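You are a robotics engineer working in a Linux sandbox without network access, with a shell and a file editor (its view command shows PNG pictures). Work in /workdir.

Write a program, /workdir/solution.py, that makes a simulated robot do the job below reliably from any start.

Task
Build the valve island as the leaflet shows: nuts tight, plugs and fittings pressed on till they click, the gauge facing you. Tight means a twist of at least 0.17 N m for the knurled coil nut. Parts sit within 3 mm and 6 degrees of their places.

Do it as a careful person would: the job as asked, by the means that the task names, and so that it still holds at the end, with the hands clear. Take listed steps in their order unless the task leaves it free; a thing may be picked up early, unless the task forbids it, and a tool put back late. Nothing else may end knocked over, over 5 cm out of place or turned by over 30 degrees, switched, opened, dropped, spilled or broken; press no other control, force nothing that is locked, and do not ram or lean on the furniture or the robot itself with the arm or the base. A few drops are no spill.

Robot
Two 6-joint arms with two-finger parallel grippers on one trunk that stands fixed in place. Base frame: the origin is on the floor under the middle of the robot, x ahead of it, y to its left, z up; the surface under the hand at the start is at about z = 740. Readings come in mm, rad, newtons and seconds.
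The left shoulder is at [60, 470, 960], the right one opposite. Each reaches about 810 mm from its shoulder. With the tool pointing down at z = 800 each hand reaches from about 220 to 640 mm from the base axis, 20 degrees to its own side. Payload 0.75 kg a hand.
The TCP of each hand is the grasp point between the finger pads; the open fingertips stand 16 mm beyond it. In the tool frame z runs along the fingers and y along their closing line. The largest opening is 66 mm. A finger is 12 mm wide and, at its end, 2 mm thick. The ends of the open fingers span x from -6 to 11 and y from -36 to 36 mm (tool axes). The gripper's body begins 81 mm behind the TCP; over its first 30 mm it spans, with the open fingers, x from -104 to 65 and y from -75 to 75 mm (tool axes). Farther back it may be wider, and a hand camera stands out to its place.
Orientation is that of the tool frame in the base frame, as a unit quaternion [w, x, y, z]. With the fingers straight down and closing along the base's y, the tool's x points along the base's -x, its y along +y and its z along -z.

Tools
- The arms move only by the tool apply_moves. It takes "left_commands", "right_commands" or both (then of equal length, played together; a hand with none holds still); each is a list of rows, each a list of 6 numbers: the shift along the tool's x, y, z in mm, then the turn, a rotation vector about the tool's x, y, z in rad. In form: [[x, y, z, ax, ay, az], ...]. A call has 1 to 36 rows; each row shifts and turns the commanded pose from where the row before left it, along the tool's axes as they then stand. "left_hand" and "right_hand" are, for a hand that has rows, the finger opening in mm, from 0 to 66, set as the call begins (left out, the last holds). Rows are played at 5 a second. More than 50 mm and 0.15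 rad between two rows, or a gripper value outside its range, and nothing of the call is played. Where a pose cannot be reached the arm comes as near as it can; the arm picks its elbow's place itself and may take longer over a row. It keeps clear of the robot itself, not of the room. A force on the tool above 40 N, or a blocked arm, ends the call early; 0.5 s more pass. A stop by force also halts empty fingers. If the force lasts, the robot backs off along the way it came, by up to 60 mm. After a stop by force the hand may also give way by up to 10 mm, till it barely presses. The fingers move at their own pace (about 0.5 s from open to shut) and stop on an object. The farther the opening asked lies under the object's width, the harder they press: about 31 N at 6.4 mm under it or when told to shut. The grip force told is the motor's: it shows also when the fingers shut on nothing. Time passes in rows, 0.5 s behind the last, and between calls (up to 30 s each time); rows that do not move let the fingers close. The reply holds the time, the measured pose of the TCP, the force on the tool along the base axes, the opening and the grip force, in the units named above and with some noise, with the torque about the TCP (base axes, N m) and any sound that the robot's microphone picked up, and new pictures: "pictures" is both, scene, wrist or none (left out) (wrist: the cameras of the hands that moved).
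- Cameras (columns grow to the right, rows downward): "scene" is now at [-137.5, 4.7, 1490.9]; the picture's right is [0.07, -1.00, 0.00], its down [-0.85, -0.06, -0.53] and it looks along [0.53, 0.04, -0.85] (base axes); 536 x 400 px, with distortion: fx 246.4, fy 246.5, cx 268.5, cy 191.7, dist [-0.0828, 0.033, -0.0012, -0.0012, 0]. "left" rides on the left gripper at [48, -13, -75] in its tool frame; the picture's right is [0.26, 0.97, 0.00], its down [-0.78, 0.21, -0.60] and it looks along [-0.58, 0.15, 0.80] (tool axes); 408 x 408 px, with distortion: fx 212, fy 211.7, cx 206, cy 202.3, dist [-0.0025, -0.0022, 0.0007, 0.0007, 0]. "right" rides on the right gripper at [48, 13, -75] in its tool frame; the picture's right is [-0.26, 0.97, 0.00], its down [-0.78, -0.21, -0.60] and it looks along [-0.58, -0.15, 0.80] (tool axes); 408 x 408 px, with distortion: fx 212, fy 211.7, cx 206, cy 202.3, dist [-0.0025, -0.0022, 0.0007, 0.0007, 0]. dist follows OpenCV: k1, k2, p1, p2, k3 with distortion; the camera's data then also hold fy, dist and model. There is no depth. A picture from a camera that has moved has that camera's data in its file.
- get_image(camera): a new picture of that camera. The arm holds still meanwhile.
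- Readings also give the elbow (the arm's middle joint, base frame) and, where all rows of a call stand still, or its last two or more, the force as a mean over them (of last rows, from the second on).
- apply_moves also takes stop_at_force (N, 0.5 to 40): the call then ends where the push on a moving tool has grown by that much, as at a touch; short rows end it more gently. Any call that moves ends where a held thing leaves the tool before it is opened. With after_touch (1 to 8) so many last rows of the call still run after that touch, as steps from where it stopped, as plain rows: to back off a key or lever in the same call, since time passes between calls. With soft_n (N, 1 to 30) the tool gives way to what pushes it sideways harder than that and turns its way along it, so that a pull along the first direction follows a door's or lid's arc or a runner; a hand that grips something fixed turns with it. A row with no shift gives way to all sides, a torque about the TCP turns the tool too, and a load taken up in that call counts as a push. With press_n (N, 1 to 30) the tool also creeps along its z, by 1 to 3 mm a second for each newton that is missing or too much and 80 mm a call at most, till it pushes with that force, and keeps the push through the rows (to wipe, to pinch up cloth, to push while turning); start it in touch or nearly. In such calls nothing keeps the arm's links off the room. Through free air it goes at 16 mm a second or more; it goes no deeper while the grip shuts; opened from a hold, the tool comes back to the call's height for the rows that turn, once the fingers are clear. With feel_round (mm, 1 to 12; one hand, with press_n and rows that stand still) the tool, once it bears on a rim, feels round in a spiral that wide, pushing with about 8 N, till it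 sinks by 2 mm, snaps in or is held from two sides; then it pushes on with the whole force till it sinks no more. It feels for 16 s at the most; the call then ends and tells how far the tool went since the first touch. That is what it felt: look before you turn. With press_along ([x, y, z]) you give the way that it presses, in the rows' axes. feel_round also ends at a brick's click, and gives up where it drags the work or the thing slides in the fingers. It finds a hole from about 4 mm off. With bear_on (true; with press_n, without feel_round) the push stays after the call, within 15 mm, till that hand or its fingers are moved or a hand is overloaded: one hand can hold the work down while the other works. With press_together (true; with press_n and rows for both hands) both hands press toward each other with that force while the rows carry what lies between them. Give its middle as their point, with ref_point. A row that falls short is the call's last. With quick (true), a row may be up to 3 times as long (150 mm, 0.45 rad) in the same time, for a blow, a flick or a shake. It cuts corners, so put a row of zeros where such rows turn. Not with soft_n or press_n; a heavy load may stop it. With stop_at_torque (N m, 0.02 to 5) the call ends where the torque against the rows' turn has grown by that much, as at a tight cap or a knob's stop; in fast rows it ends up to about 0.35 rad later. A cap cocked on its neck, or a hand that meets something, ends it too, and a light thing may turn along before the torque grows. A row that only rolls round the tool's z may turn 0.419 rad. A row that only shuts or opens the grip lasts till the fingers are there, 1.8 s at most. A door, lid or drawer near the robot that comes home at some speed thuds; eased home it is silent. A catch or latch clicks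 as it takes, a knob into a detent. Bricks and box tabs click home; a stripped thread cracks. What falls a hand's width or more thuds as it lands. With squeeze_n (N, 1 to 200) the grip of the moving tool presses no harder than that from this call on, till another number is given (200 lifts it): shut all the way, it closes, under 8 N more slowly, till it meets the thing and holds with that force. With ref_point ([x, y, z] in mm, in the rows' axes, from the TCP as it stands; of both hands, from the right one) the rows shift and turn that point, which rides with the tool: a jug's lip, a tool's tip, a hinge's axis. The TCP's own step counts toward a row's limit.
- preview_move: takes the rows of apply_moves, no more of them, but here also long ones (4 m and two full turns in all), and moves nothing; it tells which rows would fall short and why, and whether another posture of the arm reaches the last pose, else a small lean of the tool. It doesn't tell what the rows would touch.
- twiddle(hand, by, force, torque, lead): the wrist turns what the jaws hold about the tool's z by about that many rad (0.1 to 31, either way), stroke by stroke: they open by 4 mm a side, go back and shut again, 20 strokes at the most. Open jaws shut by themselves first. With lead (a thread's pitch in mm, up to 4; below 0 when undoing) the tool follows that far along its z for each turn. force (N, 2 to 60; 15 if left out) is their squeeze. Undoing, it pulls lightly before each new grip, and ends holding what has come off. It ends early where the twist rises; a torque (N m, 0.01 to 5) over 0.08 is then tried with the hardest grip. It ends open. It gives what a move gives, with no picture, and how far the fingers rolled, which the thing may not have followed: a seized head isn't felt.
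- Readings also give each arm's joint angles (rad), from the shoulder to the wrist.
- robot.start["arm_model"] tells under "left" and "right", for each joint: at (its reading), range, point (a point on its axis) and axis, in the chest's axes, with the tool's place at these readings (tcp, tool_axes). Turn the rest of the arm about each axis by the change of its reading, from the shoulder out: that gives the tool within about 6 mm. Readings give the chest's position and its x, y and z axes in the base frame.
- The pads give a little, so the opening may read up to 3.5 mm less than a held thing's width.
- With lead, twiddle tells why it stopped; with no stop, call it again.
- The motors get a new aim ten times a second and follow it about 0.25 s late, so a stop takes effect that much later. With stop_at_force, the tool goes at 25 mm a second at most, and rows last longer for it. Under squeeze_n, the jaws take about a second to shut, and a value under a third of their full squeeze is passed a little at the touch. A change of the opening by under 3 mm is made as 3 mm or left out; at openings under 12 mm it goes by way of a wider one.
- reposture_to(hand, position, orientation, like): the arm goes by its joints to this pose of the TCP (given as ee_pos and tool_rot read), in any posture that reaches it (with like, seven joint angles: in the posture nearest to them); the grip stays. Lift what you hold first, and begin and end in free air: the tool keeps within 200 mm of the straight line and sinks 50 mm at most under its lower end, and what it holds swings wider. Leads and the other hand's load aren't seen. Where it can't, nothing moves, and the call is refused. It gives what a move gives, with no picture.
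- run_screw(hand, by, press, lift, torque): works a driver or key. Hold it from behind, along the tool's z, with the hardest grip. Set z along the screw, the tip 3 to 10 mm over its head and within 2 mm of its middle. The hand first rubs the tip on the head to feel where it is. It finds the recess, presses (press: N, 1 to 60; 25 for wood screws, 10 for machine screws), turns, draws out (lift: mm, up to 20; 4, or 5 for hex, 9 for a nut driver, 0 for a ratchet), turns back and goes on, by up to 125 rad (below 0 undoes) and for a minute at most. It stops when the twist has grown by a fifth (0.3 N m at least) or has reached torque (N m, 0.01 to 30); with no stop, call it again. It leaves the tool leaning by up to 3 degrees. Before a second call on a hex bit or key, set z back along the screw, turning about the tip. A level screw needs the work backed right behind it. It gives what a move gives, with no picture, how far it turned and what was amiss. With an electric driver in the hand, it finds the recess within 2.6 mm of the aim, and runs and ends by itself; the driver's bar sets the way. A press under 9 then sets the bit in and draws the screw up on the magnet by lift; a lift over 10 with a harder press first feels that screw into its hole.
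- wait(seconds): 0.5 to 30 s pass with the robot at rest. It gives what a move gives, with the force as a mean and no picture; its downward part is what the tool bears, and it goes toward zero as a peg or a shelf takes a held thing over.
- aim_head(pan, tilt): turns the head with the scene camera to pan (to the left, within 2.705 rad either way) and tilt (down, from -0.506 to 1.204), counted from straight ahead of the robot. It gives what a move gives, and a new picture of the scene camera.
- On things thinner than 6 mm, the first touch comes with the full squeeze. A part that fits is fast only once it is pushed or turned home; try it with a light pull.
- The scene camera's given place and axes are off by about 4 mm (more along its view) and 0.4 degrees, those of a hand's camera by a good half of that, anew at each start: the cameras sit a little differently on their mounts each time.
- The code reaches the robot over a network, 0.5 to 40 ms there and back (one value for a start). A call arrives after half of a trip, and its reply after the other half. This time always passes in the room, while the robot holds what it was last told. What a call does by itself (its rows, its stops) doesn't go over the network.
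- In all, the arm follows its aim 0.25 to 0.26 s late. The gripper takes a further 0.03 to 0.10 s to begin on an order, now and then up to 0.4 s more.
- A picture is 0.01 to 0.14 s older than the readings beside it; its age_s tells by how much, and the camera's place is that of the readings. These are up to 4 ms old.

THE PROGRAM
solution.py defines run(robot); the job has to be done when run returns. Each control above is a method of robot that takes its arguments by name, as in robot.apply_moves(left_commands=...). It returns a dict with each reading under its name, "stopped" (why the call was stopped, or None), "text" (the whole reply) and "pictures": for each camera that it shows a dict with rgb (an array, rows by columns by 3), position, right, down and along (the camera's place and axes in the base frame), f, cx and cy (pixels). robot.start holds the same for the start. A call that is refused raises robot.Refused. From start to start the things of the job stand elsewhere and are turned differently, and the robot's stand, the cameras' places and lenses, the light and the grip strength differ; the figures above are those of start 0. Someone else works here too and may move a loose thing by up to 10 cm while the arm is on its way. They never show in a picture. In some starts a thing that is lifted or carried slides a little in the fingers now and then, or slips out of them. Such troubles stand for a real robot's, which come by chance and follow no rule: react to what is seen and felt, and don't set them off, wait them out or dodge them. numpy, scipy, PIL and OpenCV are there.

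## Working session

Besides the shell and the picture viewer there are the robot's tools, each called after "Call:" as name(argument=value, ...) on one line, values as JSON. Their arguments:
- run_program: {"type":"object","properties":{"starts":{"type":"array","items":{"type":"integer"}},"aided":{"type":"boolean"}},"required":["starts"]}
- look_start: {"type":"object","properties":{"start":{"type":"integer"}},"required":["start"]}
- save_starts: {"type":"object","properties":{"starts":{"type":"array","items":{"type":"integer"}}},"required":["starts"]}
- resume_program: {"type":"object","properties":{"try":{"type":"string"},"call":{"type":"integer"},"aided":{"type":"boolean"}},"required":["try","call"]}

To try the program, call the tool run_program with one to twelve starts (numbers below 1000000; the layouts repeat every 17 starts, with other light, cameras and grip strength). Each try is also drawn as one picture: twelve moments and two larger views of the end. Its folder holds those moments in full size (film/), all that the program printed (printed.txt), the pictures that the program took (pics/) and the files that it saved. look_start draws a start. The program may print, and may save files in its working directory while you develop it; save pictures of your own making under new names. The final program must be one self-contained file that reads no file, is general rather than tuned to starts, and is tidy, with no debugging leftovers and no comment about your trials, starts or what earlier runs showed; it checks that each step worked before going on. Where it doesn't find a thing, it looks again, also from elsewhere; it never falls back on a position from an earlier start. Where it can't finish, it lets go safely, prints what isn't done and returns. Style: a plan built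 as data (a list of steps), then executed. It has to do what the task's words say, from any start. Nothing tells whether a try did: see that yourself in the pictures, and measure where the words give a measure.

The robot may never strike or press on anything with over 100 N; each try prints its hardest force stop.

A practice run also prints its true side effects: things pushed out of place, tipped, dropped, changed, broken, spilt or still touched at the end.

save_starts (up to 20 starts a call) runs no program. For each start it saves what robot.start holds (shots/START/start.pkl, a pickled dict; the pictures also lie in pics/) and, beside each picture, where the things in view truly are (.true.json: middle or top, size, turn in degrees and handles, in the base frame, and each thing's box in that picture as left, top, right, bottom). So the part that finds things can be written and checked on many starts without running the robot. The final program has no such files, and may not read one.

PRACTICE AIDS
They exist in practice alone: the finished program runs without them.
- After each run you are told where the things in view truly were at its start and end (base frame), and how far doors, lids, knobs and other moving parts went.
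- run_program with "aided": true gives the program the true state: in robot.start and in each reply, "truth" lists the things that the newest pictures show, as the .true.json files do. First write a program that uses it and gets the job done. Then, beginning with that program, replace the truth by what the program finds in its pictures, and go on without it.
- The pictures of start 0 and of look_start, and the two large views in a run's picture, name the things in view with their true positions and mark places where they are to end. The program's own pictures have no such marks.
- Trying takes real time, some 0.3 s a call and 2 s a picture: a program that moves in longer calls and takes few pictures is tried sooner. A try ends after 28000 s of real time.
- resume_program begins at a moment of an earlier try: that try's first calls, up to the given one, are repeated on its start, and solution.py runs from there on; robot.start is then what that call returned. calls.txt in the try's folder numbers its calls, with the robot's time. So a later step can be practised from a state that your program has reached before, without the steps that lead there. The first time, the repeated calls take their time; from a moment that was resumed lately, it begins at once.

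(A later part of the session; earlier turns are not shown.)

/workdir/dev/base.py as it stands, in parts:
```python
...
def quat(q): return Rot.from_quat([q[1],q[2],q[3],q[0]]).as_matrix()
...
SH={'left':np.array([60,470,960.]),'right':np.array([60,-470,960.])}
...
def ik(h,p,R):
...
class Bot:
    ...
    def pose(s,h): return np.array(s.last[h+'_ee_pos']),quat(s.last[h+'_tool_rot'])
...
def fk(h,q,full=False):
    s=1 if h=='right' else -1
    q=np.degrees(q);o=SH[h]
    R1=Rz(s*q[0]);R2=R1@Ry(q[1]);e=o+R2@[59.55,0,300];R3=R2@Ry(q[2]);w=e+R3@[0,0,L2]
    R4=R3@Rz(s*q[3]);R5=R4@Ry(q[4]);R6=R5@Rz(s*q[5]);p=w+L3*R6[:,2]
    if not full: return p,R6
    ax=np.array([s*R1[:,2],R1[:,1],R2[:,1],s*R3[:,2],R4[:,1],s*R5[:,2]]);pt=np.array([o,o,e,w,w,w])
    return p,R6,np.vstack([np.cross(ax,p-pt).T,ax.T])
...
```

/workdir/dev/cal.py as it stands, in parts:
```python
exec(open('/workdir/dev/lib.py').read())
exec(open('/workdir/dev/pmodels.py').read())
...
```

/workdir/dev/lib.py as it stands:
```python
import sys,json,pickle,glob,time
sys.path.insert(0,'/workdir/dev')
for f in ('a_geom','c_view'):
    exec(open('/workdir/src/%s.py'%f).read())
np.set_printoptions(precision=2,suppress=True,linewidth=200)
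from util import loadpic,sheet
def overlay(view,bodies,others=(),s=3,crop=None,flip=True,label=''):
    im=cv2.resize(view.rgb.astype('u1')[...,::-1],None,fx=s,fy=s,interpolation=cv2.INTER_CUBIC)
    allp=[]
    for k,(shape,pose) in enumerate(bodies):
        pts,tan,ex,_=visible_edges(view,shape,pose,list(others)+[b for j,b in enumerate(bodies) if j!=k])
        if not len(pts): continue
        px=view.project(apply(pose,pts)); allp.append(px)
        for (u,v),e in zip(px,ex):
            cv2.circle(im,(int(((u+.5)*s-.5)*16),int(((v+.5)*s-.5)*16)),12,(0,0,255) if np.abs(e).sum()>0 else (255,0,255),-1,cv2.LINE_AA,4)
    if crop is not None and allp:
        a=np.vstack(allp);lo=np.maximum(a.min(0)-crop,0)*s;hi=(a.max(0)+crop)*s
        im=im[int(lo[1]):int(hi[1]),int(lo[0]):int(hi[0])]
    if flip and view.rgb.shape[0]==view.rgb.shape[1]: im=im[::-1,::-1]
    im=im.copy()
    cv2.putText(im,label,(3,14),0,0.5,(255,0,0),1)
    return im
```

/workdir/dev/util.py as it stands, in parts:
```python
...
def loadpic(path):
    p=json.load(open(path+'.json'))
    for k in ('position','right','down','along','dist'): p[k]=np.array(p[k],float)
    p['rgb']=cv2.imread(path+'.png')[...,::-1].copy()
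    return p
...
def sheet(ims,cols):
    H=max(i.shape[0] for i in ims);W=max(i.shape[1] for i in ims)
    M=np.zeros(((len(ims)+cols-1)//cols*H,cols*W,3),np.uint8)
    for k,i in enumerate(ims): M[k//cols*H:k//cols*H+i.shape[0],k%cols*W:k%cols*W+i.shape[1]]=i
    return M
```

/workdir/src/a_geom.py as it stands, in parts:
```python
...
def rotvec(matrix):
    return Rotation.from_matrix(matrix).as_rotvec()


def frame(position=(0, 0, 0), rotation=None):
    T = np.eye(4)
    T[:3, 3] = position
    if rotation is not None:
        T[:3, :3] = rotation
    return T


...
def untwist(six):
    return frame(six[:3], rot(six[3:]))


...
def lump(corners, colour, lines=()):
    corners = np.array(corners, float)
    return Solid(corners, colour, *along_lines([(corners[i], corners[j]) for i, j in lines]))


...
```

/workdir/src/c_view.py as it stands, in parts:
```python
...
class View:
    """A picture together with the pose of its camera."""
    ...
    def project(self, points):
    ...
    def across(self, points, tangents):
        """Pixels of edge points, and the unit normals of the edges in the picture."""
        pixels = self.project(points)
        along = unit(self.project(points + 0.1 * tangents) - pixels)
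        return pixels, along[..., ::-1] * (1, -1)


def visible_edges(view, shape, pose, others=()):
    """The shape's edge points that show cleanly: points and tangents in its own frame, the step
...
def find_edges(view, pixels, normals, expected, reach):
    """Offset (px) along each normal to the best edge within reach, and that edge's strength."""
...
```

View /workdir/tmp/a.png

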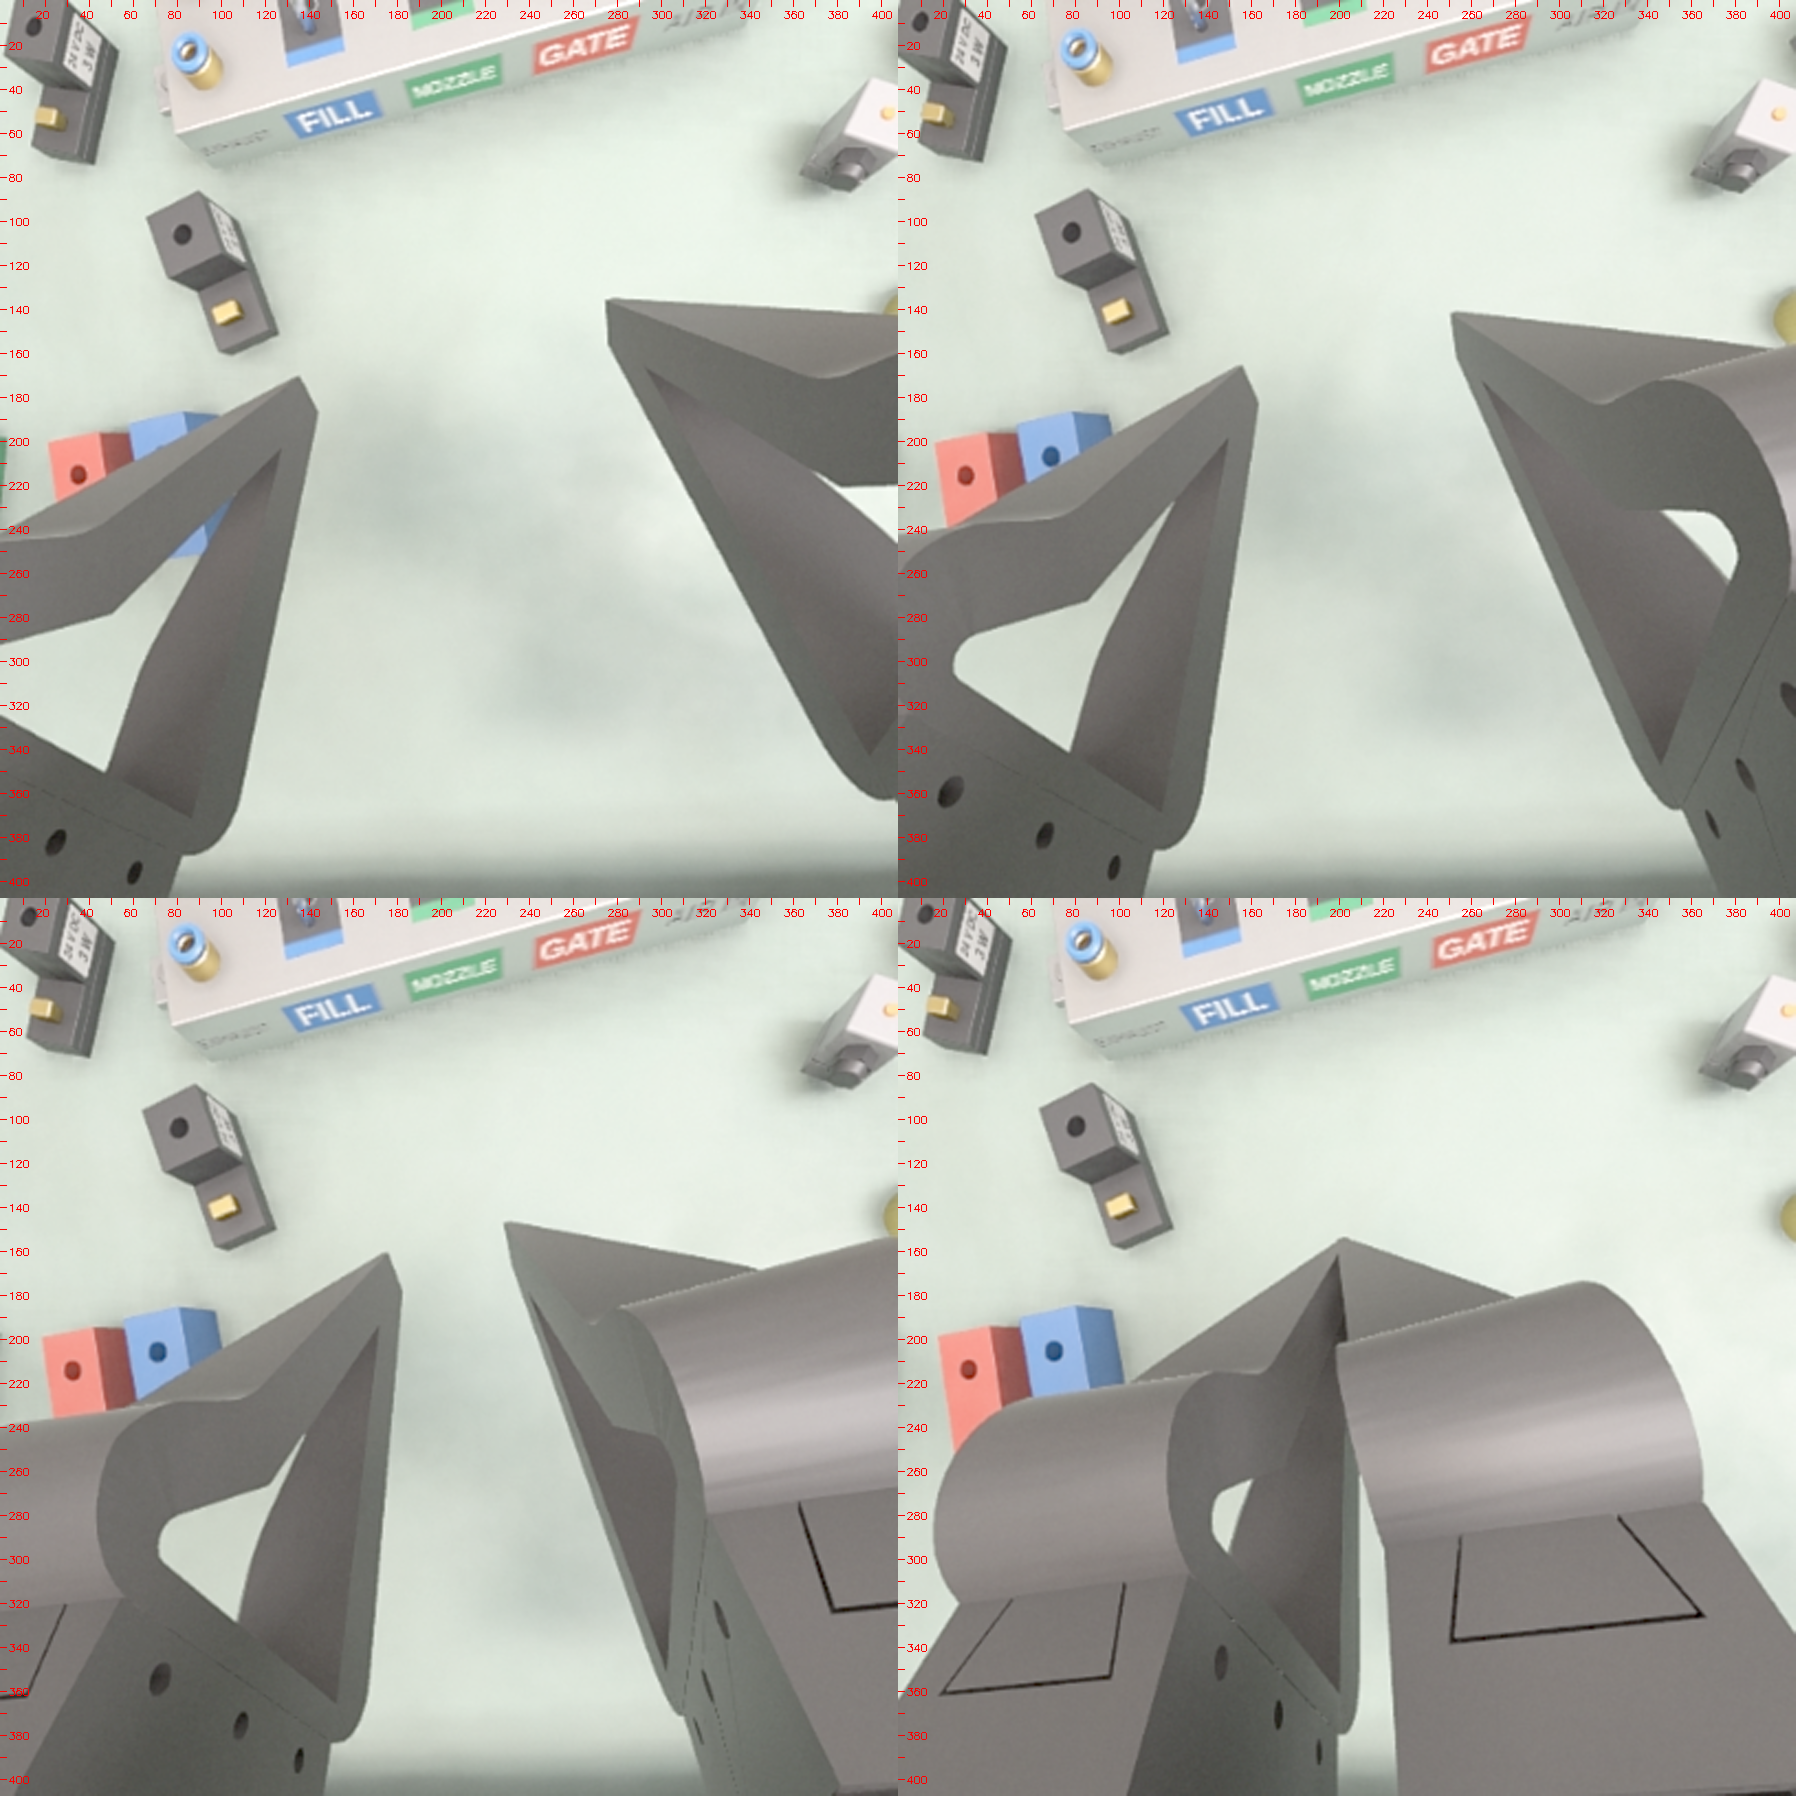

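View /workdir/tmp/b.png

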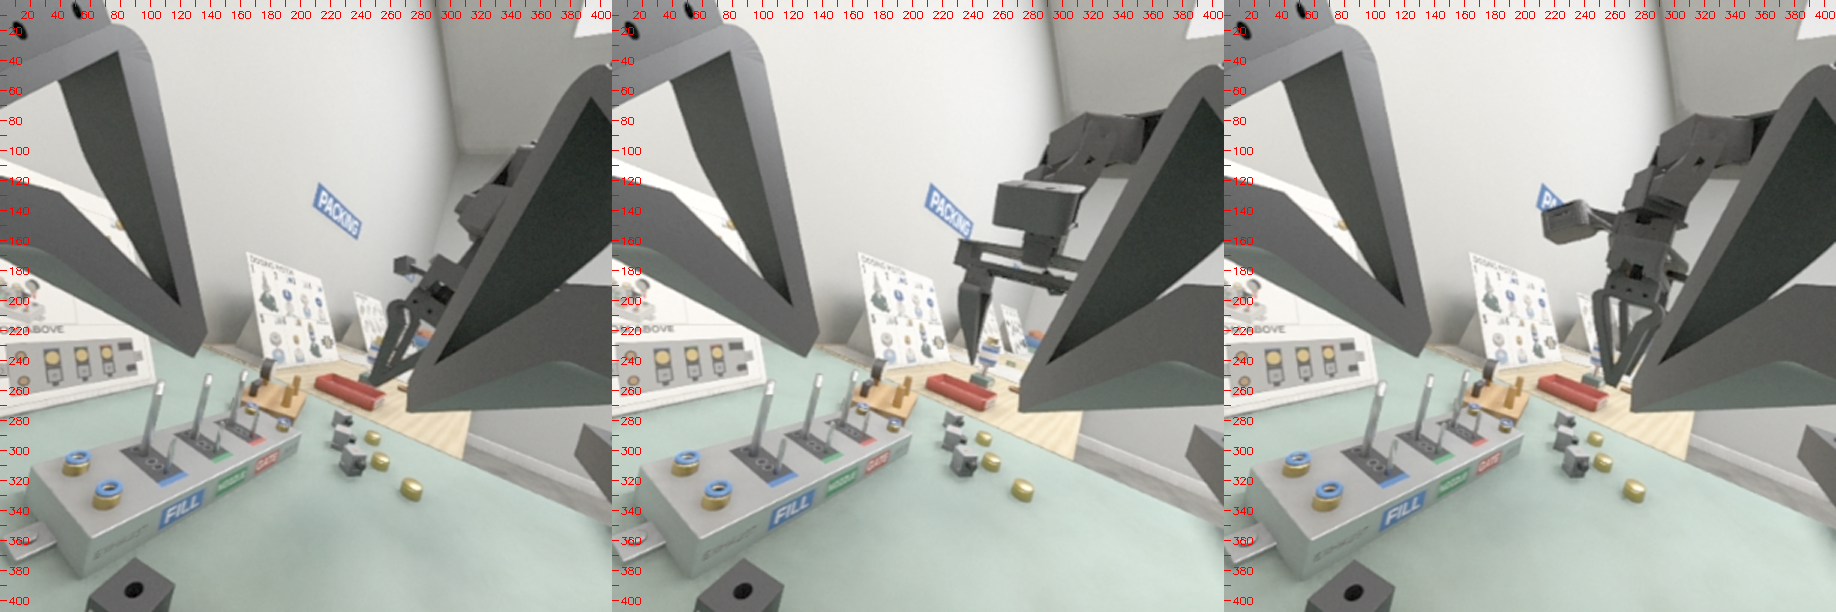

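```bash
cd /workdir && cat > tmp/t.py <<'EOF'
__name__='x'
exec(open('/workdir/dev/lib.py').read())
from scipy.optimize import least_squares
def mount(h):
    s=1 if h=='right' else -1
    R=np.array([[-0.256*s,-0.7757,-0.5768],[0.9667,-0.2055*s,-0.1527*s],[0,-0.5966,0.8025]])
    return frame((47.65,12.7*s,-74.9),rot(rotvec(R)))
L=pickle.load(open('runs/006_start0/log.pkl','rb'))
print([l[2].get('right_gripper_width') for l in L[:12]])
obs={66:dict(A=[(136,170.5),(274.5,135.5)],B=[(144,186.5),(275.5,155.5)],C=[(127,203),(292.5,166.5)],D=[(87,371),(394,342)],E=[(50,278),(382,220.5)],F=[(37,242),(374,171)]),
45:dict(A=[(156,165.5),(251,141.5)],B=[(163.5,182.5),(253.5,161)],C=[(149.5,198),(265.5,172.5)],D=[(120,368),(346.5,347)],E=[(86,272),(329,231)],F=[(75,235),(321,183)]),
25:dict(A=[(175,161),(228.5,146.5)],B=[(182,178),(231.5,165.5)],C=[(171.5,193.5),(240,178.5)],D=[(152.5,365),(303,351)],E=[(122,266),(277,239)],F=[(112,226),(268,193)],G=[(57,317),(321,282)]),
0:dict(G=[(132,307),(221,295)],H=[(28,320),(366,273)])}
names='ABCDEFGH'
v=View(loadpic('runs/006_start0/pics/004_right'))
def res(x):
    v.pose=mount('right')@untwist(x[:6]);r=[]
    for io,(o,d) in enumerate(obs.items()):
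        for n,pp in d.items():
            p=x[10+3*names.index(n):][:3]
            for s,px in zip((-1,1),pp):
                r+=list(v.project(np.array([p[0],s*(p[1]+(o+x[6+io])/2),p[2]]))-px)
    return np.r_[r,x[:3]/1.5,x[3:6]/.004,x[6:10]/1]
x0=np.r_[np.zeros(10),[9,0,16,-1,0,16,4,0,-4,-12,1,-55,17,1,-40,23,1,-41,28,1,-62,28,20,-62]]
s=least_squares(res,x0,loss='soft_l1');x=s.x
print(x[:3],np.degrees(x[3:6]),x[6:10],(mount('right')@untwist(x[:6]))[:3,3]);print(dict(zip(names,x[10:].reshape(-1,3))));print(s.fun)
EOF
python tmp/t.py
```

```text
[65.9, 65.9, 65.9, 65.9, 45.0, 25.1, 0.0, 65.9, 65.9, 65.9, 65.9, 65.9]
[-0.9   0.16  0.12] [ 0.    0.07 -0.09] [-0.43  0.38  0.63 -0.57] [ 47.68  11.78 -74.9 ]
{'A': array([10.31, -0.57, 14.17]), 'B': array([ 1.46, -0.94, 13.17]), 'C': array([ 4.4 ,  1.06, -3.68]), 'D': array([-14.76,   6.32, -55.59]), 'E': array([ 12.17,   5.26, -43.74]), 'F': array([ 20.83,   5.09, -39.04]), 'G': array([ 20.22,   7.04, -58.99]), 'H': array([ 20.32,  25.67, -58.81])}
[-0.2  -0.33  0.43  0.26 -0.05  0.01  0.51  0.23  0.21  0.3   0.5  -0.16  0.29 -0.12  0.58  0.03  0.08  0.51 -0.38  0.28  1.06 -0.59  0.36  0.61 -0.25 -0.28  0.15  0.12 -0.29 -0.49 -0.2   0.01 -0.06
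  0.33  0.07 -0.07 -0.27  0.01  0.29 -0.21 -0.71  0.39 -1.51 -0.77 -1.24 -1.04 -2.07  0.05  0.89 -0.77  0.16  0.67  0.61 -0.52  0.27  0.52  0.46 -0.21 -0.26 -0.32  0.78 -0.01 -0.38  0.06 -0.04  0.01
  0.98 -0.15 -1.    0.2   0.35  0.52 -0.24  0.81 -0.49 -1.02  0.25  0.37  0.31 -0.08  0.04  0.34 -0.04 -0.26 -0.6   0.11  0.08  0.01  0.31 -0.38 -0.43  0.38  0.63 -0.57]
```

```bash
cd /workdir && cat > dev/fcal.py <<'EOF'
exec(open('/workdir/dev/lib.py').read())
from base import quat
F0=dict(xa=10.3,xb=1.2,za=14.5,zb=13.5,ya=-.7,t=1.5,xc=23.,xd=-17.,yc=6.,xe=21.,ye=24.,xg=19.,zg=-50.,rg=9.5,yg=6.3,yh=25.5,x1=20.3,x0=-12.,y0=7.,y1=25.7)
BLK=(35,35,35)
def fingers(p,o):
    S=[]
    for s in (1,-1):
        y=lambda v:s*(o/2+v)
        c=[(p['xa'],y(p['ya']),p['za']),(p['xb'],y(p['ya']),p['zb']),(p['xa'],y(p['ya']+p['t']),p['za']),(p['xb'],y(p['ya']+p['t']),p['zb']),
           (p['xc'],y(p['yc']),-50),(p['xd'],y(p['yc']),-50),(p['xe'],y(p['ye']),-50),(p['xd'],y(p['ye']),-50)]
        S+=[lump(c,BLK,[(0,1),(1,5),(2,6)]),rod((p['xg'],y(p['yg']),p['zg']),(p['xg'],y(p['yh']),p['zg']),p['rg'],BLK),box(p['x0'],p['x1'],*sorted((y(p['y0']),y(p['y1']))),-81,-50,BLK)]
    return S
D=[];M=[]
for s in range(17):
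    st=pickle.load(open('shots/%d/start.pkl'%s,'rb'))
    for h in ('left','right'):
        v=View(st['pictures'][h]);T=frame(st[h+'_ee_pos'],quat(st[h+'_tool_rot']));m=inv(T)@v.pose
        print(s,h,m[:3,3],np.degrees(rotvec(m[:3,:3])),v.focal,v.centre,v.dist*1000)
        M.append(m);D.append((v,st[h+'_gripper_width'],len(M)-1))
for h,ns,k in (('left',('045','046','047','049'),0),('right',('004','005','006','008'),1)):
    for n,o in zip(ns,(65.9,45,25.1,0)): D.append((View(loadpic('runs/006_start0/pics/%s_%s'%(n,h))),o,k))
P=dict(F0);keys=list(P);NP=len(keys);C=np.zeros((len(M),6));N=NP+6*len(M);I=np.eye(4)
def outline(shape,eye): return np.vstack([s.outline(eye)[0] for s in shape])
for reach in (14,12,10,8,6,4,3,2,2):
    Js=[];rs=[];ts=[];cache={}
    for v,o,k in D:
        if o not in cache: cache[o]=(fingers(P,o),[fingers({**P,q:P[q]+1e-3},o) for q in keys])
        S,SS=cache[o]
        v.pose=M[k]@untwist(C[k])
        pts,tan,ex,idx=visible_edges(v,S,I);ok=np.abs(ex).sum(1)>0
        pts,tan,ex,idx=pts[ok],tan[ok],ex[ok],idx[ok]
        px,n=v.across(pts,tan);off,st=find_edges(v,px,n,ex,reach)
        J=np.zeros((len(pts),N));eye=v.pose[:3,3];n0=len(outline(S,eye))
        for i,s2 in enumerate(SS):
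            b=outline(s2,eye)
            if len(b)==n0: J[:,i]=((v.project(b[idx])-px)*n).sum(1)/1e-3
        for j in range(6):
            d=np.zeros(6);d[j]=1e-4;v.pose=M[k]@untwist(C[k]+d);J[:,NP+6*k+j]=((v.project(pts)-px)*n).sum(1)/1e-4
        Js.append(J);rs.append(off);ts.append(np.clip((st-.05)/.3,0,1))
    J=np.vstack(Js);r=np.concatenate(rs);t=np.concatenate(ts)
    sig=np.r_[[1.]*NP,[1.3,1.3,1.3,.003,.003,.003]*len(M)];x0=np.r_[np.zeros(NP),C.ravel()];dx=np.zeros(N)
    for width in np.geomspace(reach,max(.2*reach,.5),6):
        w=t/(1+((r-J@dx)/width)**2)**2/(.6+.2*reach)**2/2
        H=(J.T*w)@J+np.diag(sig**-2);dx=np.linalg.solve(H,J.T@(w*r)-x0/sig**2)
    for i,q in enumerate(keys): P[q]+=dx[i]
    C+=dx[NP:].reshape(-1,6);e=np.abs(r-J@dx);print(reach,len(r),(e<1).mean(),np.median(e))
print({k:round(float(v),2) for k,v in P.items()});print(C*[1,1,1,57.3,57.3,57.3]);print(C.mean(0),C.std(0))
ims=[]
for v,o,k in D[-8:]+D[6:7]:
    v.pose=M[k]@untwist(C[k]);ims.append(overlay(v,[(fingers(P,o),I)],s=1.5,flip=False))
cv2.imwrite('tmp/a.png',sheet(ims,3))
EOF
python dev/fcal.py | cut -c1-220
```

```text
0 left [ 47.29 -13.14 -74.69] [-31.17 -24.04  72.43] [212.  211.7] [206.  202.3] [-2.5 -2.2  0.7  0.7  0. ]
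0 right [ 47.79  12.44 -75.23] [-25.69 -33.5  100.82] [212.  211.7] [206.  202.3] [-2.5 -2.2  0.7  0.7  0. ]
1 left [ 48.   -11.89 -74.79] [-31.06 -24.09  72.41] [212.  211.7] [206.  202.3] [-2.5 -2.2  0.7  0.7  0. ]
1 right [ 47.46  12.9  -75.16] [-25.75 -33.46 100.8 ] [212.  211.7] [206.  202.3] [-2.5 -2.2  0.7  0.7  0. ]
2 left [ 47.87 -12.29 -74.49] [-31.24 -23.97  72.39] [212.  211.7] [206.  202.3] [-2.5 -2.2  0.7  0.7  0. ]
2 right [ 47.73  13.19 -75.26] [-25.79 -33.31 100.76] [212.  211.7] [206.  202.3] [-2.5 -2.2  0.7  0.7  0. ]
3 left [ 47.59 -12.99 -74.71] [-31.2  -24.14  72.4 ] [212.  211.7] [206.  202.3] [-2.5 -2.2  0.7  0.7  0. ]
3 right [ 47.75  12.53 -75.26] [-25.69 -33.49 100.86] [212.  211.7] [206.  202.3] [-2.5 -2.2  0.7  0.7  0. ]
4 left [ 47.2  -12.54 -74.68] [-31.17 -23.91  72.46] [212.  211.7] [206.  202.3] [-2.5 -2.2  0.7  0.7  0. ]
4 right [ 47.78  12.49 -75.15] [-25.78 -33.22 100.88] [212.  211.7] [206.  202.3] [-2.5 -2.2  0.7  0.7  0. ]
5 left [ 47.7  -12.44 -74.67] [-31.1  -24.06  72.42] [212.  211.7] [206.  202.3] [-2.5 -2.2  0.7  0.7  0. ]
5 right [ 47.66  12.63 -75.19] [-25.66 -33.54 100.87] [212.  211.7] [206.  202.3] [-2.5 -2.2  0.7  0.7  0. ]
6 left [ 48.   -12.29 -74.98] [-31.04 -23.98  72.46] [212.  211.7] [206.  202.3] [-2.5 -2.2  0.7  0.7  0. ]
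6 right [ 47.86  12.54 -75.13] [-25.72 -33.45 100.76] [212.  211.7] [206.  202.3] [-2.5 -2.2  0.7  0.7  0. ]
7 left [ 47.99 -12.45 -74.61] [-31.   -23.92  72.44] [212.  211.7] [206.  202.3] [-2.5 -2.2  0.7  0.7  0. ]
7 right [ 47.7   12.69 -74.86] [-25.66 -33.32 100.9 ] [212.  211.7] [206.  202.3] [-2.5 -2.2  0.7  0.7  0. ]
8 left [ 48.14 -12.45 -74.56] [-31.09 -23.93  72.39] [212.  211.7] [206.  202.3] [-2.5 -2.2  0.7  0.7  0. ]
8 right [ 47.71  12.69 -75.26] [-25.61 -33.42 100.74] [212.  211.7] [206.  202.3] [-2.5 -2.2  0.7  0.7  0. ]
9 left [ 47.07 -12.58 -74.91] [-31.15 -23.95  72.43] [212.  211.7] [206.  202.3] [-2.5 -2.2  0.7  0.7  0. ]
9 right [ 47.88  12.48 -75.1 ] [-25.62 -33.38 100.88] [212.  211.7] [206.  202.3] [-2.5 -2.2  0.7  0.7  0. ]
10 left [ 47.15 -12.29 -74.7 ] [-31.17 -24.04  72.49] [212.  211.7] [206.  202.3] [-2.5 -2.2  0.7  0.7  0. ]
10 right [ 47.4   12.84 -74.77] [-25.73 -33.41 100.88] [212.  211.7] [206.  202.3] [-2.5 -2.2  0.7  0.7  0. ]
11 left [ 47.67 -12.88 -74.91] [-31.17 -23.97  72.43] [212.  211.7] [206.  202.3] [-2.5 -2.2  0.7  0.7  0. ]
11 right [ 47.73  12.49 -75.01] [-25.71 -33.37 100.82] [212.  211.7] [206.  202.3] [-2.5 -2.2  0.7  0.7  0. ]
12 left [ 48.   -12.94 -74.92] [-31.08 -23.98  72.52] [212.  211.7] [206.  202.3] [-2.5 -2.2  0.7  0.7  0. ]
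12 right [ 47.93  12.34 -75.18] [-25.73 -33.35 100.86] [212.  211.7] [206.  202.3] [-2.5 -2.2  0.7  0.7  0. ]
13 left [ 47.17 -12.53 -74.77] [-31.11 -23.89  72.34] [212.  211.7] [206.  202.3] [-2.5 -2.2  0.7  0.7  0. ]
13 right [ 47.45  12.58 -75.01] [-25.63 -33.41 100.79] [212.  211.7] [206.  202.3] [-2.5 -2.2  0.7  0.7  0. ]
14 left [ 48.02 -12.84 -74.58] [-31.17 -23.99  72.4 ] [212.  211.7] [206.  202.3] [-2.5 -2.2  0.7  0.7  0. ]
14 right [ 47.83  12.53 -75.31] [-25.71 -33.34 100.83] [212.  211.7] [206.  202.3] [-2.5 -2.2  0.7  0.7  0. ]
15 left [ 47.9  -12.29 -74.8 ] [-31.18 -24.08  72.33] [212.  211.7] [206.  202.3] [-2.5 -2.2  0.7  0.7  0. ]
15 right [ 47.56  12.43 -75.14] [-25.92 -33.44 100.8 ] [212.  211.7] [206.  202.3] [-2.5 -2.2  0.7  0.7  0. ]
16 left [ 47.   -12.59 -74.81] [-31.16 -23.81  72.45] [212.  211.7] [206.  202.3] [-2.5 -2.2  0.7  0.7  0. ]
16 right [ 47.5   12.63 -74.99] [-25.68 -33.23 100.81] [212.  211.7] [206.  202.3] [-2.5 -2.2  0.7  0.7  0. ]
14 7338 0.794358135731807 0.38052206499122887
12 7462 0.888099705172876 0.2757952885785622
10 7536 0.902468152866242 0.24512756388117468
8 7537 0.9181371898633408 0.20697429110903154
6 7514 0.9270694703220654 0.17408224872884887
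4 7491 0.9316513149112268 0.14220156480291923
3 7572 0.933703116745906 0.12884127775554272
2 7576 0.9303062302006336 0.1151377224732811
2 7584 0.9287974683544303 0.1145604448618762
{'xa': 8.36, 'xb': -1.49, 'za': 16.22, 'zb': 16.25, 'ya': -0.13, 't': 1.82, 'xc': 23.0, 'xd': -24.59, 'yc': 6.05, 'xe': 22.06, 'ye': 28.69, 'xg': 16.19, 'zg': -48.97, 'rg': 10.56, 'yg': 6.99, 'yh': 25.48, 'x1': 19.06, 'x
[[ 0.24  1.21  2.11 -0.06  0.16 -0.17]
 [ 0.14  0.71  1.19  0.14  0.08 -0.05]
 [-1.16  0.13 -1.26  0.04  0.06  0.08]
 [ 1.52 -0.02 -0.46  0.07  0.1  -0.01]
 [-1.36  1.38 -0.33 -0.01  0.03 -0.21]
 [-2.05 -1.4   0.51  0.06 -0.    0.02]
 [ 2.39  0.91 -1.22  0.05  0.07  0.13]
 [ 0.74  0.51  4.19  0.04  0.06  0.16]
 [-0.01  1.67 -3.38 -0.15  0.05  0.  ]
 [ 1.37  0.76  0.92 -0.06  0.07 -0.02]
 [-0.44  0.35  0.79 -0.04  0.01  0.13]
 [-0.37 -0.34 -2.6   0.08  0.01  0.08]
 [-0.86 -0.44  2.25  0.02  0.05 -0.14]
 [ 0.   -1.28 -1.73  0.1   0.    0.02]
 [-0.63 -0.22 -4.09 -0.01  0.02 -0.12]
 [-3.52 -0.66 -2.12  0.02 -0.11  0.16]
 [ 0.94 -0.06  3.   -0.05  0.03  0.07]
 [-0.44 -0.53 -2.69 -0.08 -0.02  0.01]
 [ 1.89 -0.19  1.41 -0.05  0.08  0.02]
 [ 0.61  1.52  4.16 -0.09  0.07 -0.15]
 [ 1.54  0.93  4.45 -0.06  0.06 -0.06]
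 [ 0.07 -0.3  -6.94  0.01 -0.02  0.05]
 [-0.3   0.27  2.29  0.01 -0.02 -0.04]
 [ 0.12 -0.07  0.43 -0.05  0.02 -0.02]
 [-0.32 -1.67 -1.55  0.06  0.06 -0.14]
 [ 0.47  1.59  3.05 -0.09  0.04  0.05]
 [ 2.26  0.16  1.78 -0.04  0.09  0.05]
 [-1.81  0.46  0.02  0.05 -0.03 -0.1 ]
 [ 0.77 -0.76 -3.35  0.03  0.11 -0.02]
 [ 1.    2.31 -2.24 -0.1   0.05 -0.04]
 [-1.17 -1.03 -1.32  0.02 -0.06  0.09]
 [ 0.06 -0.07  3.35  0.06 -0.    0.04]
 [ 0.82 -1.46 -0.78 -0.04  0.03  0.05]
 [-0.9  -2.82  0.79  0.1   0.01  0.15]]
[ 0.05  0.04  0.02 -0.    0.    0.  ] [1.24 1.07 2.6  0.   0.   0.  ]
```

View /workdir/tmp/a.png

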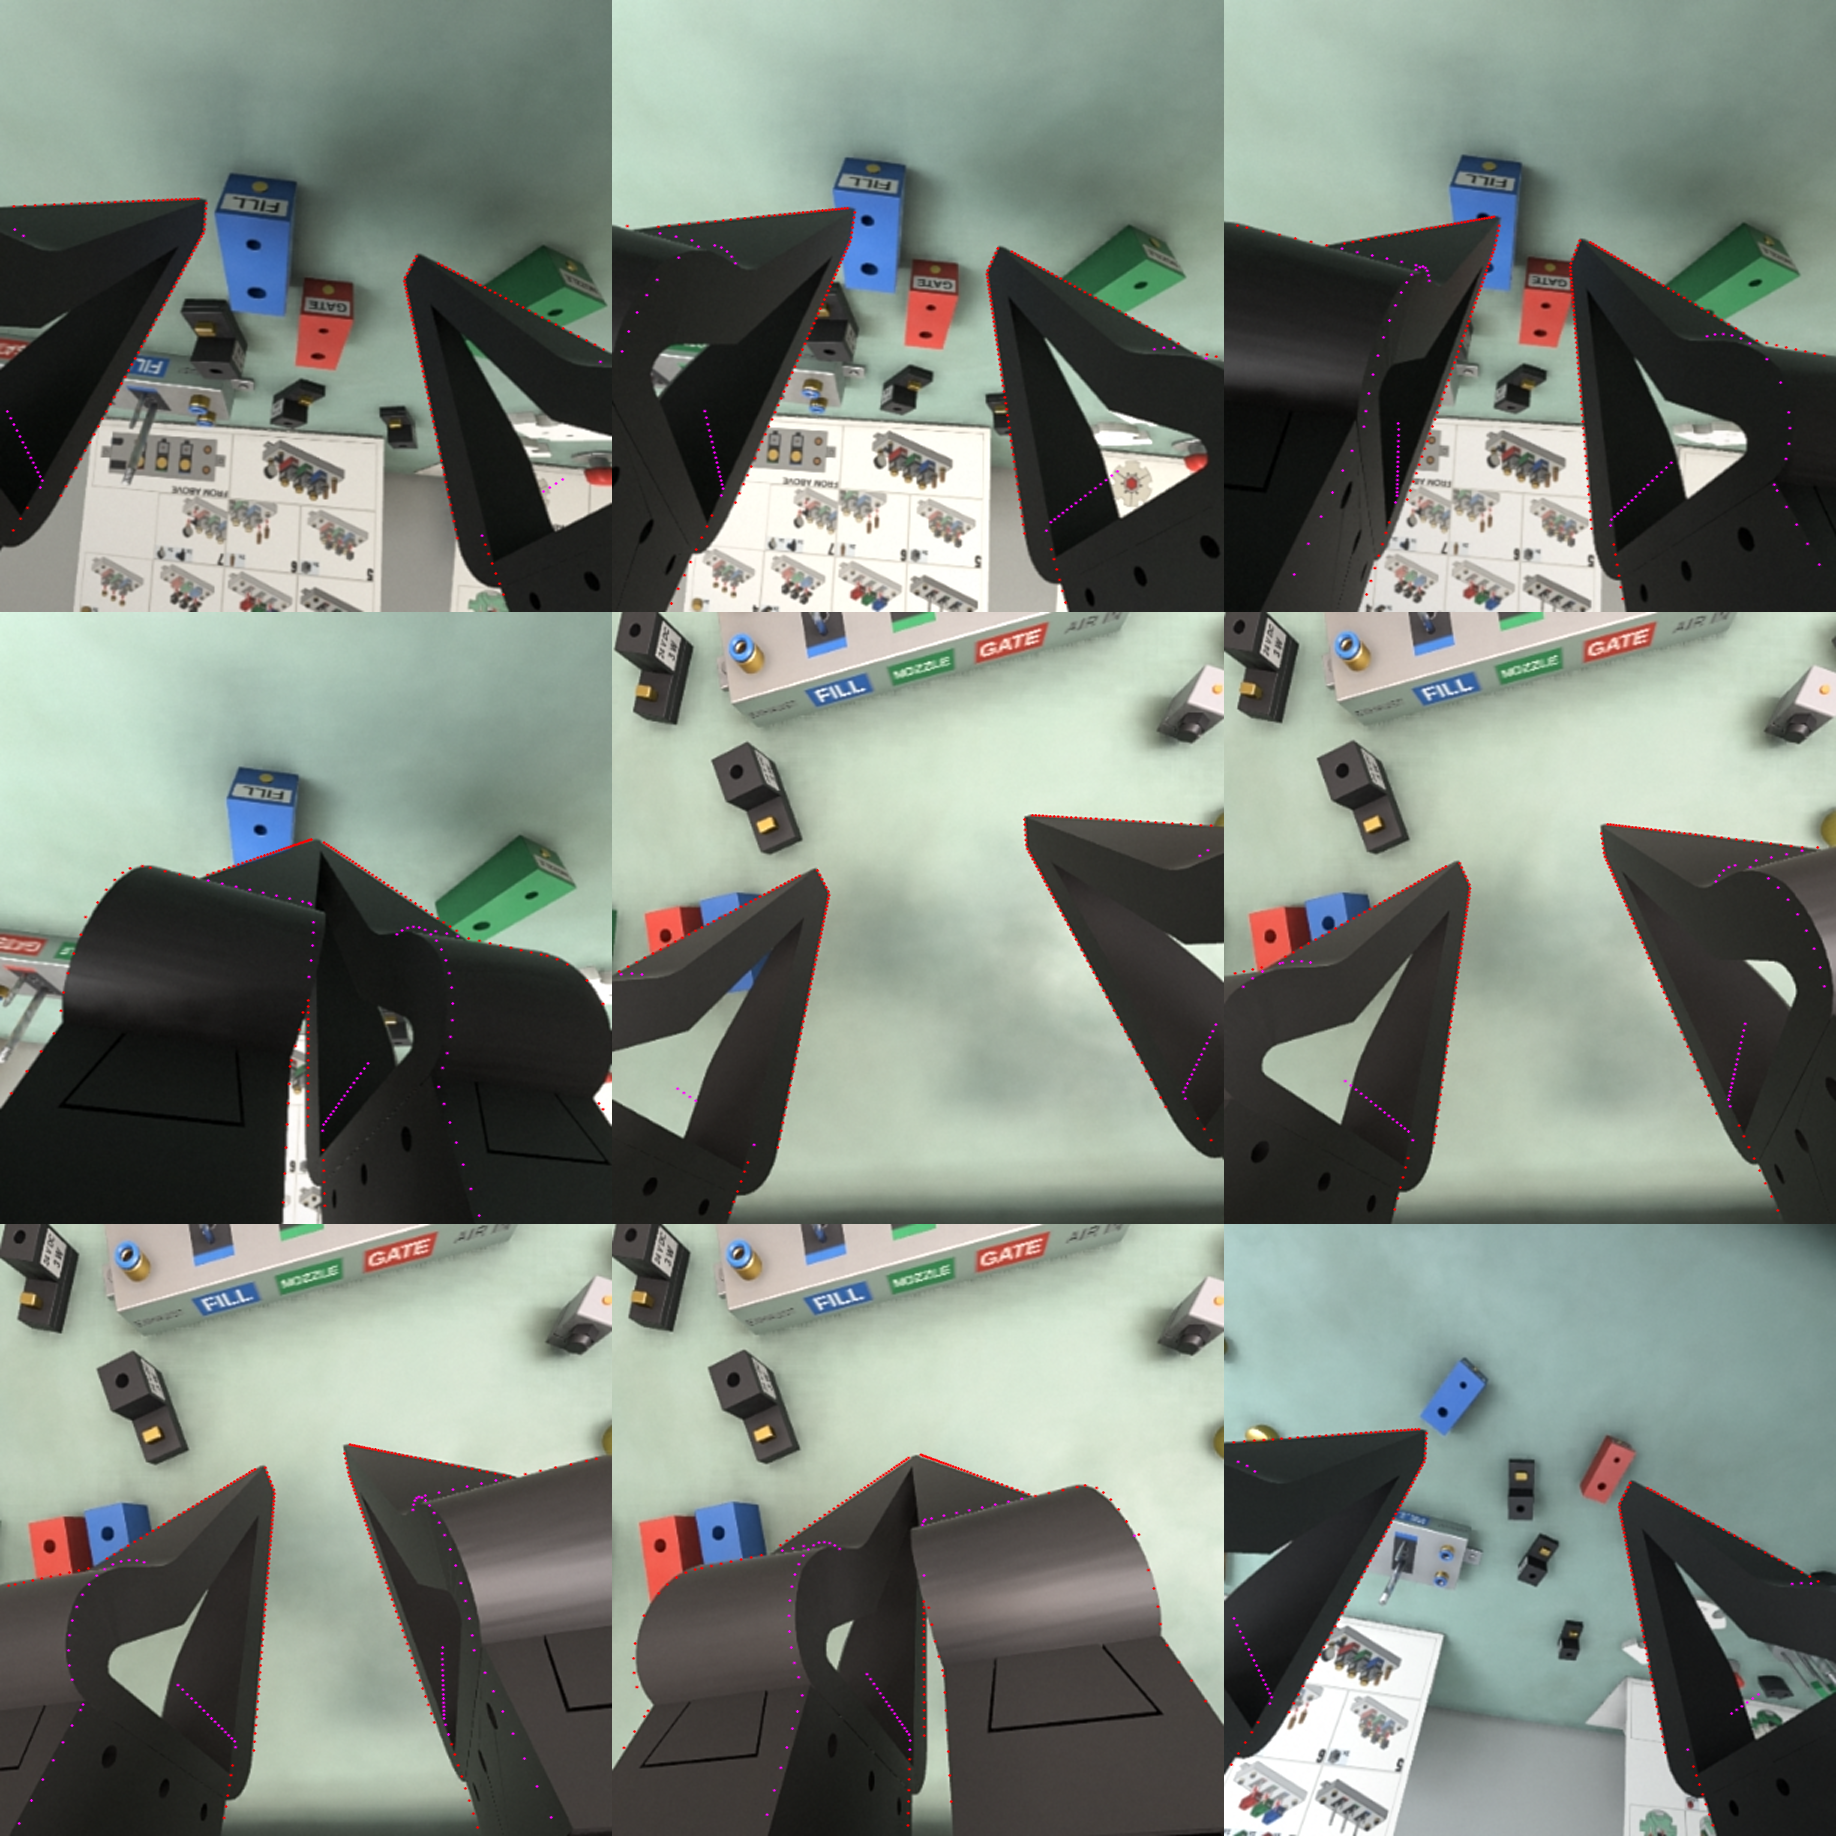

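```bash
cd /workdir && cat > tmp/t2.py <<'EOF'
import sys;sys.path.insert(0,'dev')
from base import *
for s in (0,3,9,14):
    st=pickle.load(open('shots/%d/start.pkl'%s,'rb'))
    print(st['chest position'],st['head pan, tilt'],st['left_ee_pos'],st['right_ee_pos'])
    for h in SH:
        q=np.array(st[h+'_joint angles'])[[0,1,3,4,5,6]];print('  ',fk(h,q)[0]-st[h+'_ee_pos'])
print(st['arm_model']['left'])
rows=[]
for run in ('005','006'):
    L=pickle.load(open('runs/%s_start0/log.pkl'%run,'rb'))
    C={h:[np.array(L[0][2][h+'_ee_pos']),quat(L[0][2][h+'_tool_rot'])] for h in SH}
    for (n0,k0,r0),(n,k,r) in zip(L,L[1:]):
        if n!='apply_moves': continue
        for h in SH:
            if h+'_commands' not in k: continue
            qs=[ik(h,*C[h])[0]]
            for row in k[h+'_commands']:
                C[h]=[C[h][0]+C[h][1]@row[:3],C[h][1]@Rot.from_rotvec(row[3:]).as_matrix()];qs.append(ik(h,*C[h])[0])
            q=np.array(r[h+'_joint angles'])[[0,1,3,4,5,6]]
            if any(x is None for x in qs[-3:]) or qs[0] is None: continue
            d=qs[-1]-qs[max(-3,-len(qs))]
            if np.abs(qs[-1]-qs[0]).max()<.1: continue
            rows.append((h,q,q-qs[-1],d));print(run,h,q,((q-qs[-1])*1000).round(),np.sign(d)*(np.abs(d)>.03))
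pickle.dump(rows,open('tmp/lag.pkl','wb'))
EOF
python tmp/t2.py
```

```text
[-0.1, 0.0, 960.1] [0.066, 1.011] [342.9, 84.9, 989.4] [411.1, -357.5, 1059.0]
   [-0.14 -0.3   0.4 ]
   [-0.27  0.27  0.06]
[0.2, 0.1, 959.9] [-0.017, 0.929] [341.6, 88.0, 989.4] [323.4, -265.3, 1102.2]
   [ 0.16  0.22 -0.11]
   [-0.26 -0.05 -0.7 ]
[-0.1, 0.0, 960.0] [0.031, 0.845] [348.1, 57.0, 988.7] [355.0, -220.4, 1039.3]
   [-0.22  0.05 -0.65]
   [-0.76 -0.23 -0.15]
[0.0, 0.0, 960.0] [0.218, 0.862] [346.8, 63.7, 1010.6] [285.6, -208.7, 1111.4]
   [ 0.04 -0.11 -0.53]
   [-0.28 -0.11  0.27]
{'at': [0.95539, 0.53023, 0.0, 0.96848, 0.00314, 1.66661, 0.94928], 'range': [[-3.05433, 3.05433], [-1.81514, 1.22173], [0.0, 0.0], [0.03491, 3.10669], [-3.05433, 3.05433], [-1.8326, 2.19911], [-3.05433, 3.05433]], 'point': [[60.0, 470.0, -48.0], [60.0, 470.0, 0.0], [60.0, 470.0, 0.0], [177.2, 304.2, 228.7], [292.4, 141.3, 243.1], [350.0, 59.9, 250.3], [348.3, 61.7, 145.6]], 'axis': [[0.0, 0.0, -1.0], [0.8165, 0.5773, 0.0], [0.0, 0.0, 0.0], [0.8165, 0.5773, 0.0], [-0.5758, 0.8144, -0.072], [0.8166, 0.5771, -0.0032], [0.0163, -0.0175, 0.9997]], 'slides': [False, False, False, False, False, False, False], 'tcp': [346.8, 63.4, 50.6], 'tool_axes': [[-0.9999, 0.0054, 0.0156], [0.0057, 0.9998, 0.0174], [-0.0155, 0.0175, -0.9997]]}
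005 left [0.46 0.1  1.66 0.01 1.39 0.46] [-1. 15. -6.  7. -1.  0.] [-1. -1.  1.  0. -0. -1.]
005 right [ 0.57  0.15  1.78 -0.18  0.89 -1.07] [ -4.  -6.  -9. -10.   7.  11.] [ 0.  0.  0.  0. -1. -1.]
005 right [ 0.83  0.91  0.78 -0.51  1.08 -2.15] [-2. 10. -9. -6. 13.  3.] [ 0.  1. -1. -0.  1. -1.]
005 right [ 0.88  0.76  1.11 -0.78  0.89 -1.88] [ -2.  31. -12.  -2.   4.  -4.] [ 1. -1.  1. -1. -1.  1.]
005 right [ 0.95  0.98  0.76 -0.75  1.03 -1.93] [ -0.  -1.  18. -14.  -3.   6.] [ 1.  1. -1.  1.  1. -1.]
005 right [ 0.75  0.79  1.02 -0.36  1.05 -2.26] [  0.  31. -15. -18.   4.   6.] [-1. -1.  1.  1.  1. -1.]
005 right [ 0.85  0.47  1.51 -0.33  0.96 -2.13] [ -6.  18.  -4. -13.  -1.  -6.] [ 1. -1.  1.  0. -1.  1.]
005 left [ 0.66  0.24  2.    1.32  0.43 -1.68] [ -6. -11.   5. -20.   0.  22.] [ 0.  1. -0.  1.  0. -1.]
005 right [ 0.76  0.6   1.22 -0.02  1.33 -0.82] [  6.   4.  -5. -17.  11.  -6.] [-0.  0. -0.  1.  0.  1.]
005 right [ 0.76  0.61  1.21 -0.01  1.32  0.75] [  3.   6.  -7. -10.   4.  -6.] [0. 0. 0. 0. 0. 1.]
006 left [ 0.46  0.09  1.67  0.01  1.39 -1.11] [ 0.  8. -1.  7. -2. -1.] [0. 0. 0. 0. 0. 0.]
006 right [ 0.67  0.29  1.53 -0.01  1.31 -0.89] [-3. -5. -8. -9.  5. 10.] [0. 0. 0. 0. 0. 0.]
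006 right [ 1.11  0.57  1.55 -0.75  0.88 -1.57] [ -6.  -0.  -6. -14.   6.   8.] [0. 0. 0. 0. 0. 0.]
006 right [ 0.71  0.48  1.91 -0.81  0.48 -1.75] [  3.  19.  -8. -16.   8.  22.] [0. 0. 0. 0. 0. 0.]
006 right [ 0.57  0.47  1.87 -0.12  0.57 -2.83] [  4.  16.   2. -15.   2.  17.] [0. 0. 0. 0. 0. 0.]
006 right [ 0.51  0.47  1.89 -0.45  0.36 -2.43] [ -0.  10. -12.  23.  10. -30.] [0. 0. 0. 0. 0. 0.]
006 right [ 0.39  0.53  1.67 -0.47  0.3  -2.52] [  1.  -5.   4.  18.   8. -16.] [0. 0. 0. 0. 0. 0.]
006 right [ 0.39  0.73  1.29 -0.33  0.56 -2.61] [-3. -1.  1. -1.  4. -1.] [0. 0. 0. 0. 0. 0.]
006 right [ 0.44  0.75  1.23 -0.47  0.81 -2.17] [-3. -3.  5. -6. -0. -5.] [0. 0. 0. 0. 0. 0.]
006 right [ 0.63  0.7   1.28 -0.35  0.73 -2.48] [  0.  27. -10.  -8.   4.   2.] [0. 0. 0. 0. 0. 0.]
006 right [ 0.74  0.8   1.04 -0.43  0.96 -2.21] [ -2.   5.  -7.  -4.   9. -11.] [0. 0. 0. 0. 0. 0.]
006 right [ 0.74  0.81  1.08 -0.27  0.58 -2.75] [  2.   1. -17. -13.  15.   6.] [0. 0. 0. 0. 0. 0.]
006 right [ 0.47  0.41  1.61 -0.06  0.79 -1.43] [ 5. 19. -7. -9.  2. -4.] [0. 0. 0. 0. 0. 0.]
006 right [ 0.34  0.62  1.48  0.01  0.7  -0.03] [ 4. -5.  3. -1. 10. -9.] [0. 0. 0. 0. 0. 0.]
006 right [ 0.34  0.55  1.73  0.    0.36 -0.01] [ -6.  19. -16.  -4.  21.  -2.] [0. 0. 0. 0. 0. 0.]
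006 right [ 0.34  0.46  1.71  0.    0.48 -0.01] [-6. 21. -3. -3. 14. -2.] [0. 0. 0. 0. 0. 0.]
006 right [ 0.34  0.76  1.17  0.01  0.78 -0.01] [-7. -9. 15.  4. -3. -6.] [0. 0. 0. 0. 0. 0.]
006 right [ 0.67  0.35  1.92 -0.31  0.48  0.57] [-6. 17. -9. -9.  6.  1.] [0. 0. 0. 0. 0. 0.]
006 right [ 0.72  0.52  1.77 -0.33  0.72  1.13] [-6. -5.  5. -9.  6. -1.] [0. 0. 0. 0. 0. 0.]
006 right [ 0.72  0.44  1.74 -0.29  0.85  1.08] [ -4.  19.   2. -13.  10.  12.] [0. 0. 0. 0. 0. 0.]
006 right [ 0.21 -0.01  1.79  0.    1.37  0.2 ] [ 5.  8. -8. -0.  2.  1.] [0. 0. 0. 0. 0. 0.]
006 left [ 1.    0.45  1.84 -0.73  0.69 -1.58] [-3. -9. -6.  2.  7. 12.] [0. 0. 0. 0. 0. 0.]
006 left [ 0.73  0.3   2.19 -0.62  0.31 -2.12] [  6.   9. -10.  13.   2.  -4.] [0. 0. 0. 0. 0. 0.]
006 left [ 0.92  0.73  1.39 -0.6   0.79 -1.85] [ 0. -7. 10. -3. -1. -1.] [0. 0. 0. 0. 0. 0.]
006 left [ 0.61  0.72  1.44 -0.29  0.41 -2.7 ] [ 0.  8. -3.  9.  2.  0.] [0. 0. 0. 0. 0. 0.]
006 left [ 0.46  0.72  1.39 -0.33  0.58 -2.53] [ 4. -5.  9. 12.  5. -3.] [0. 0. 0. 0. 0. 0.]
006 left [ 0.82  0.79  1.14 -0.61  0.58 -2.26] [  1.  -3.   2.  16.   7. -14.] [0. 0. 0. 0. 0. 0.]
006 left [ 0.74  0.85  1.13 -0.22  0.56 -2.77] [ 1. -8.  3.  5.  1.  8.] [0. 0. 0. 0. 0. 0.]
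006 left [ 0.74  0.19  1.93 -0.19  0.7  -1.06] [ 8.  9. -1.  3. -2. -4.] [0. 0. 0. 0. 0. 0.]
006 left [ 1.04  0.47  1.89 -0.48  0.61  1.23] [ -3. -10.   6.  -3.   4.  -2.] [0. 0. 0. 0. 0. 0.]
006 left [ 0.51  0.67  1.39  0.19  0.77 -0.48] [ 0. -6. 11. 15.  2. -7.] [0. 0. 0. 0. 0. 0.]
006 left [ 0.48  0.68  1.5   0.43  0.5  -0.73] [  6.  -5. -10.  10.  11.  -4.] [0. 0. 0. 0. 0. 0.]
006 left [ 0.42  0.68  1.52 -0.05  0.41  0.1 ] [  7.   2.  -4.  32.   2. -26.] [0. 0. 0. 0. 0. 0.]
006 left [0.46 0.1  1.66 0.01 1.39 0.45] [ -7.  10.  -3.   9.  -4. -10.] [0. 0. 0. 0. 0. 0.]
```

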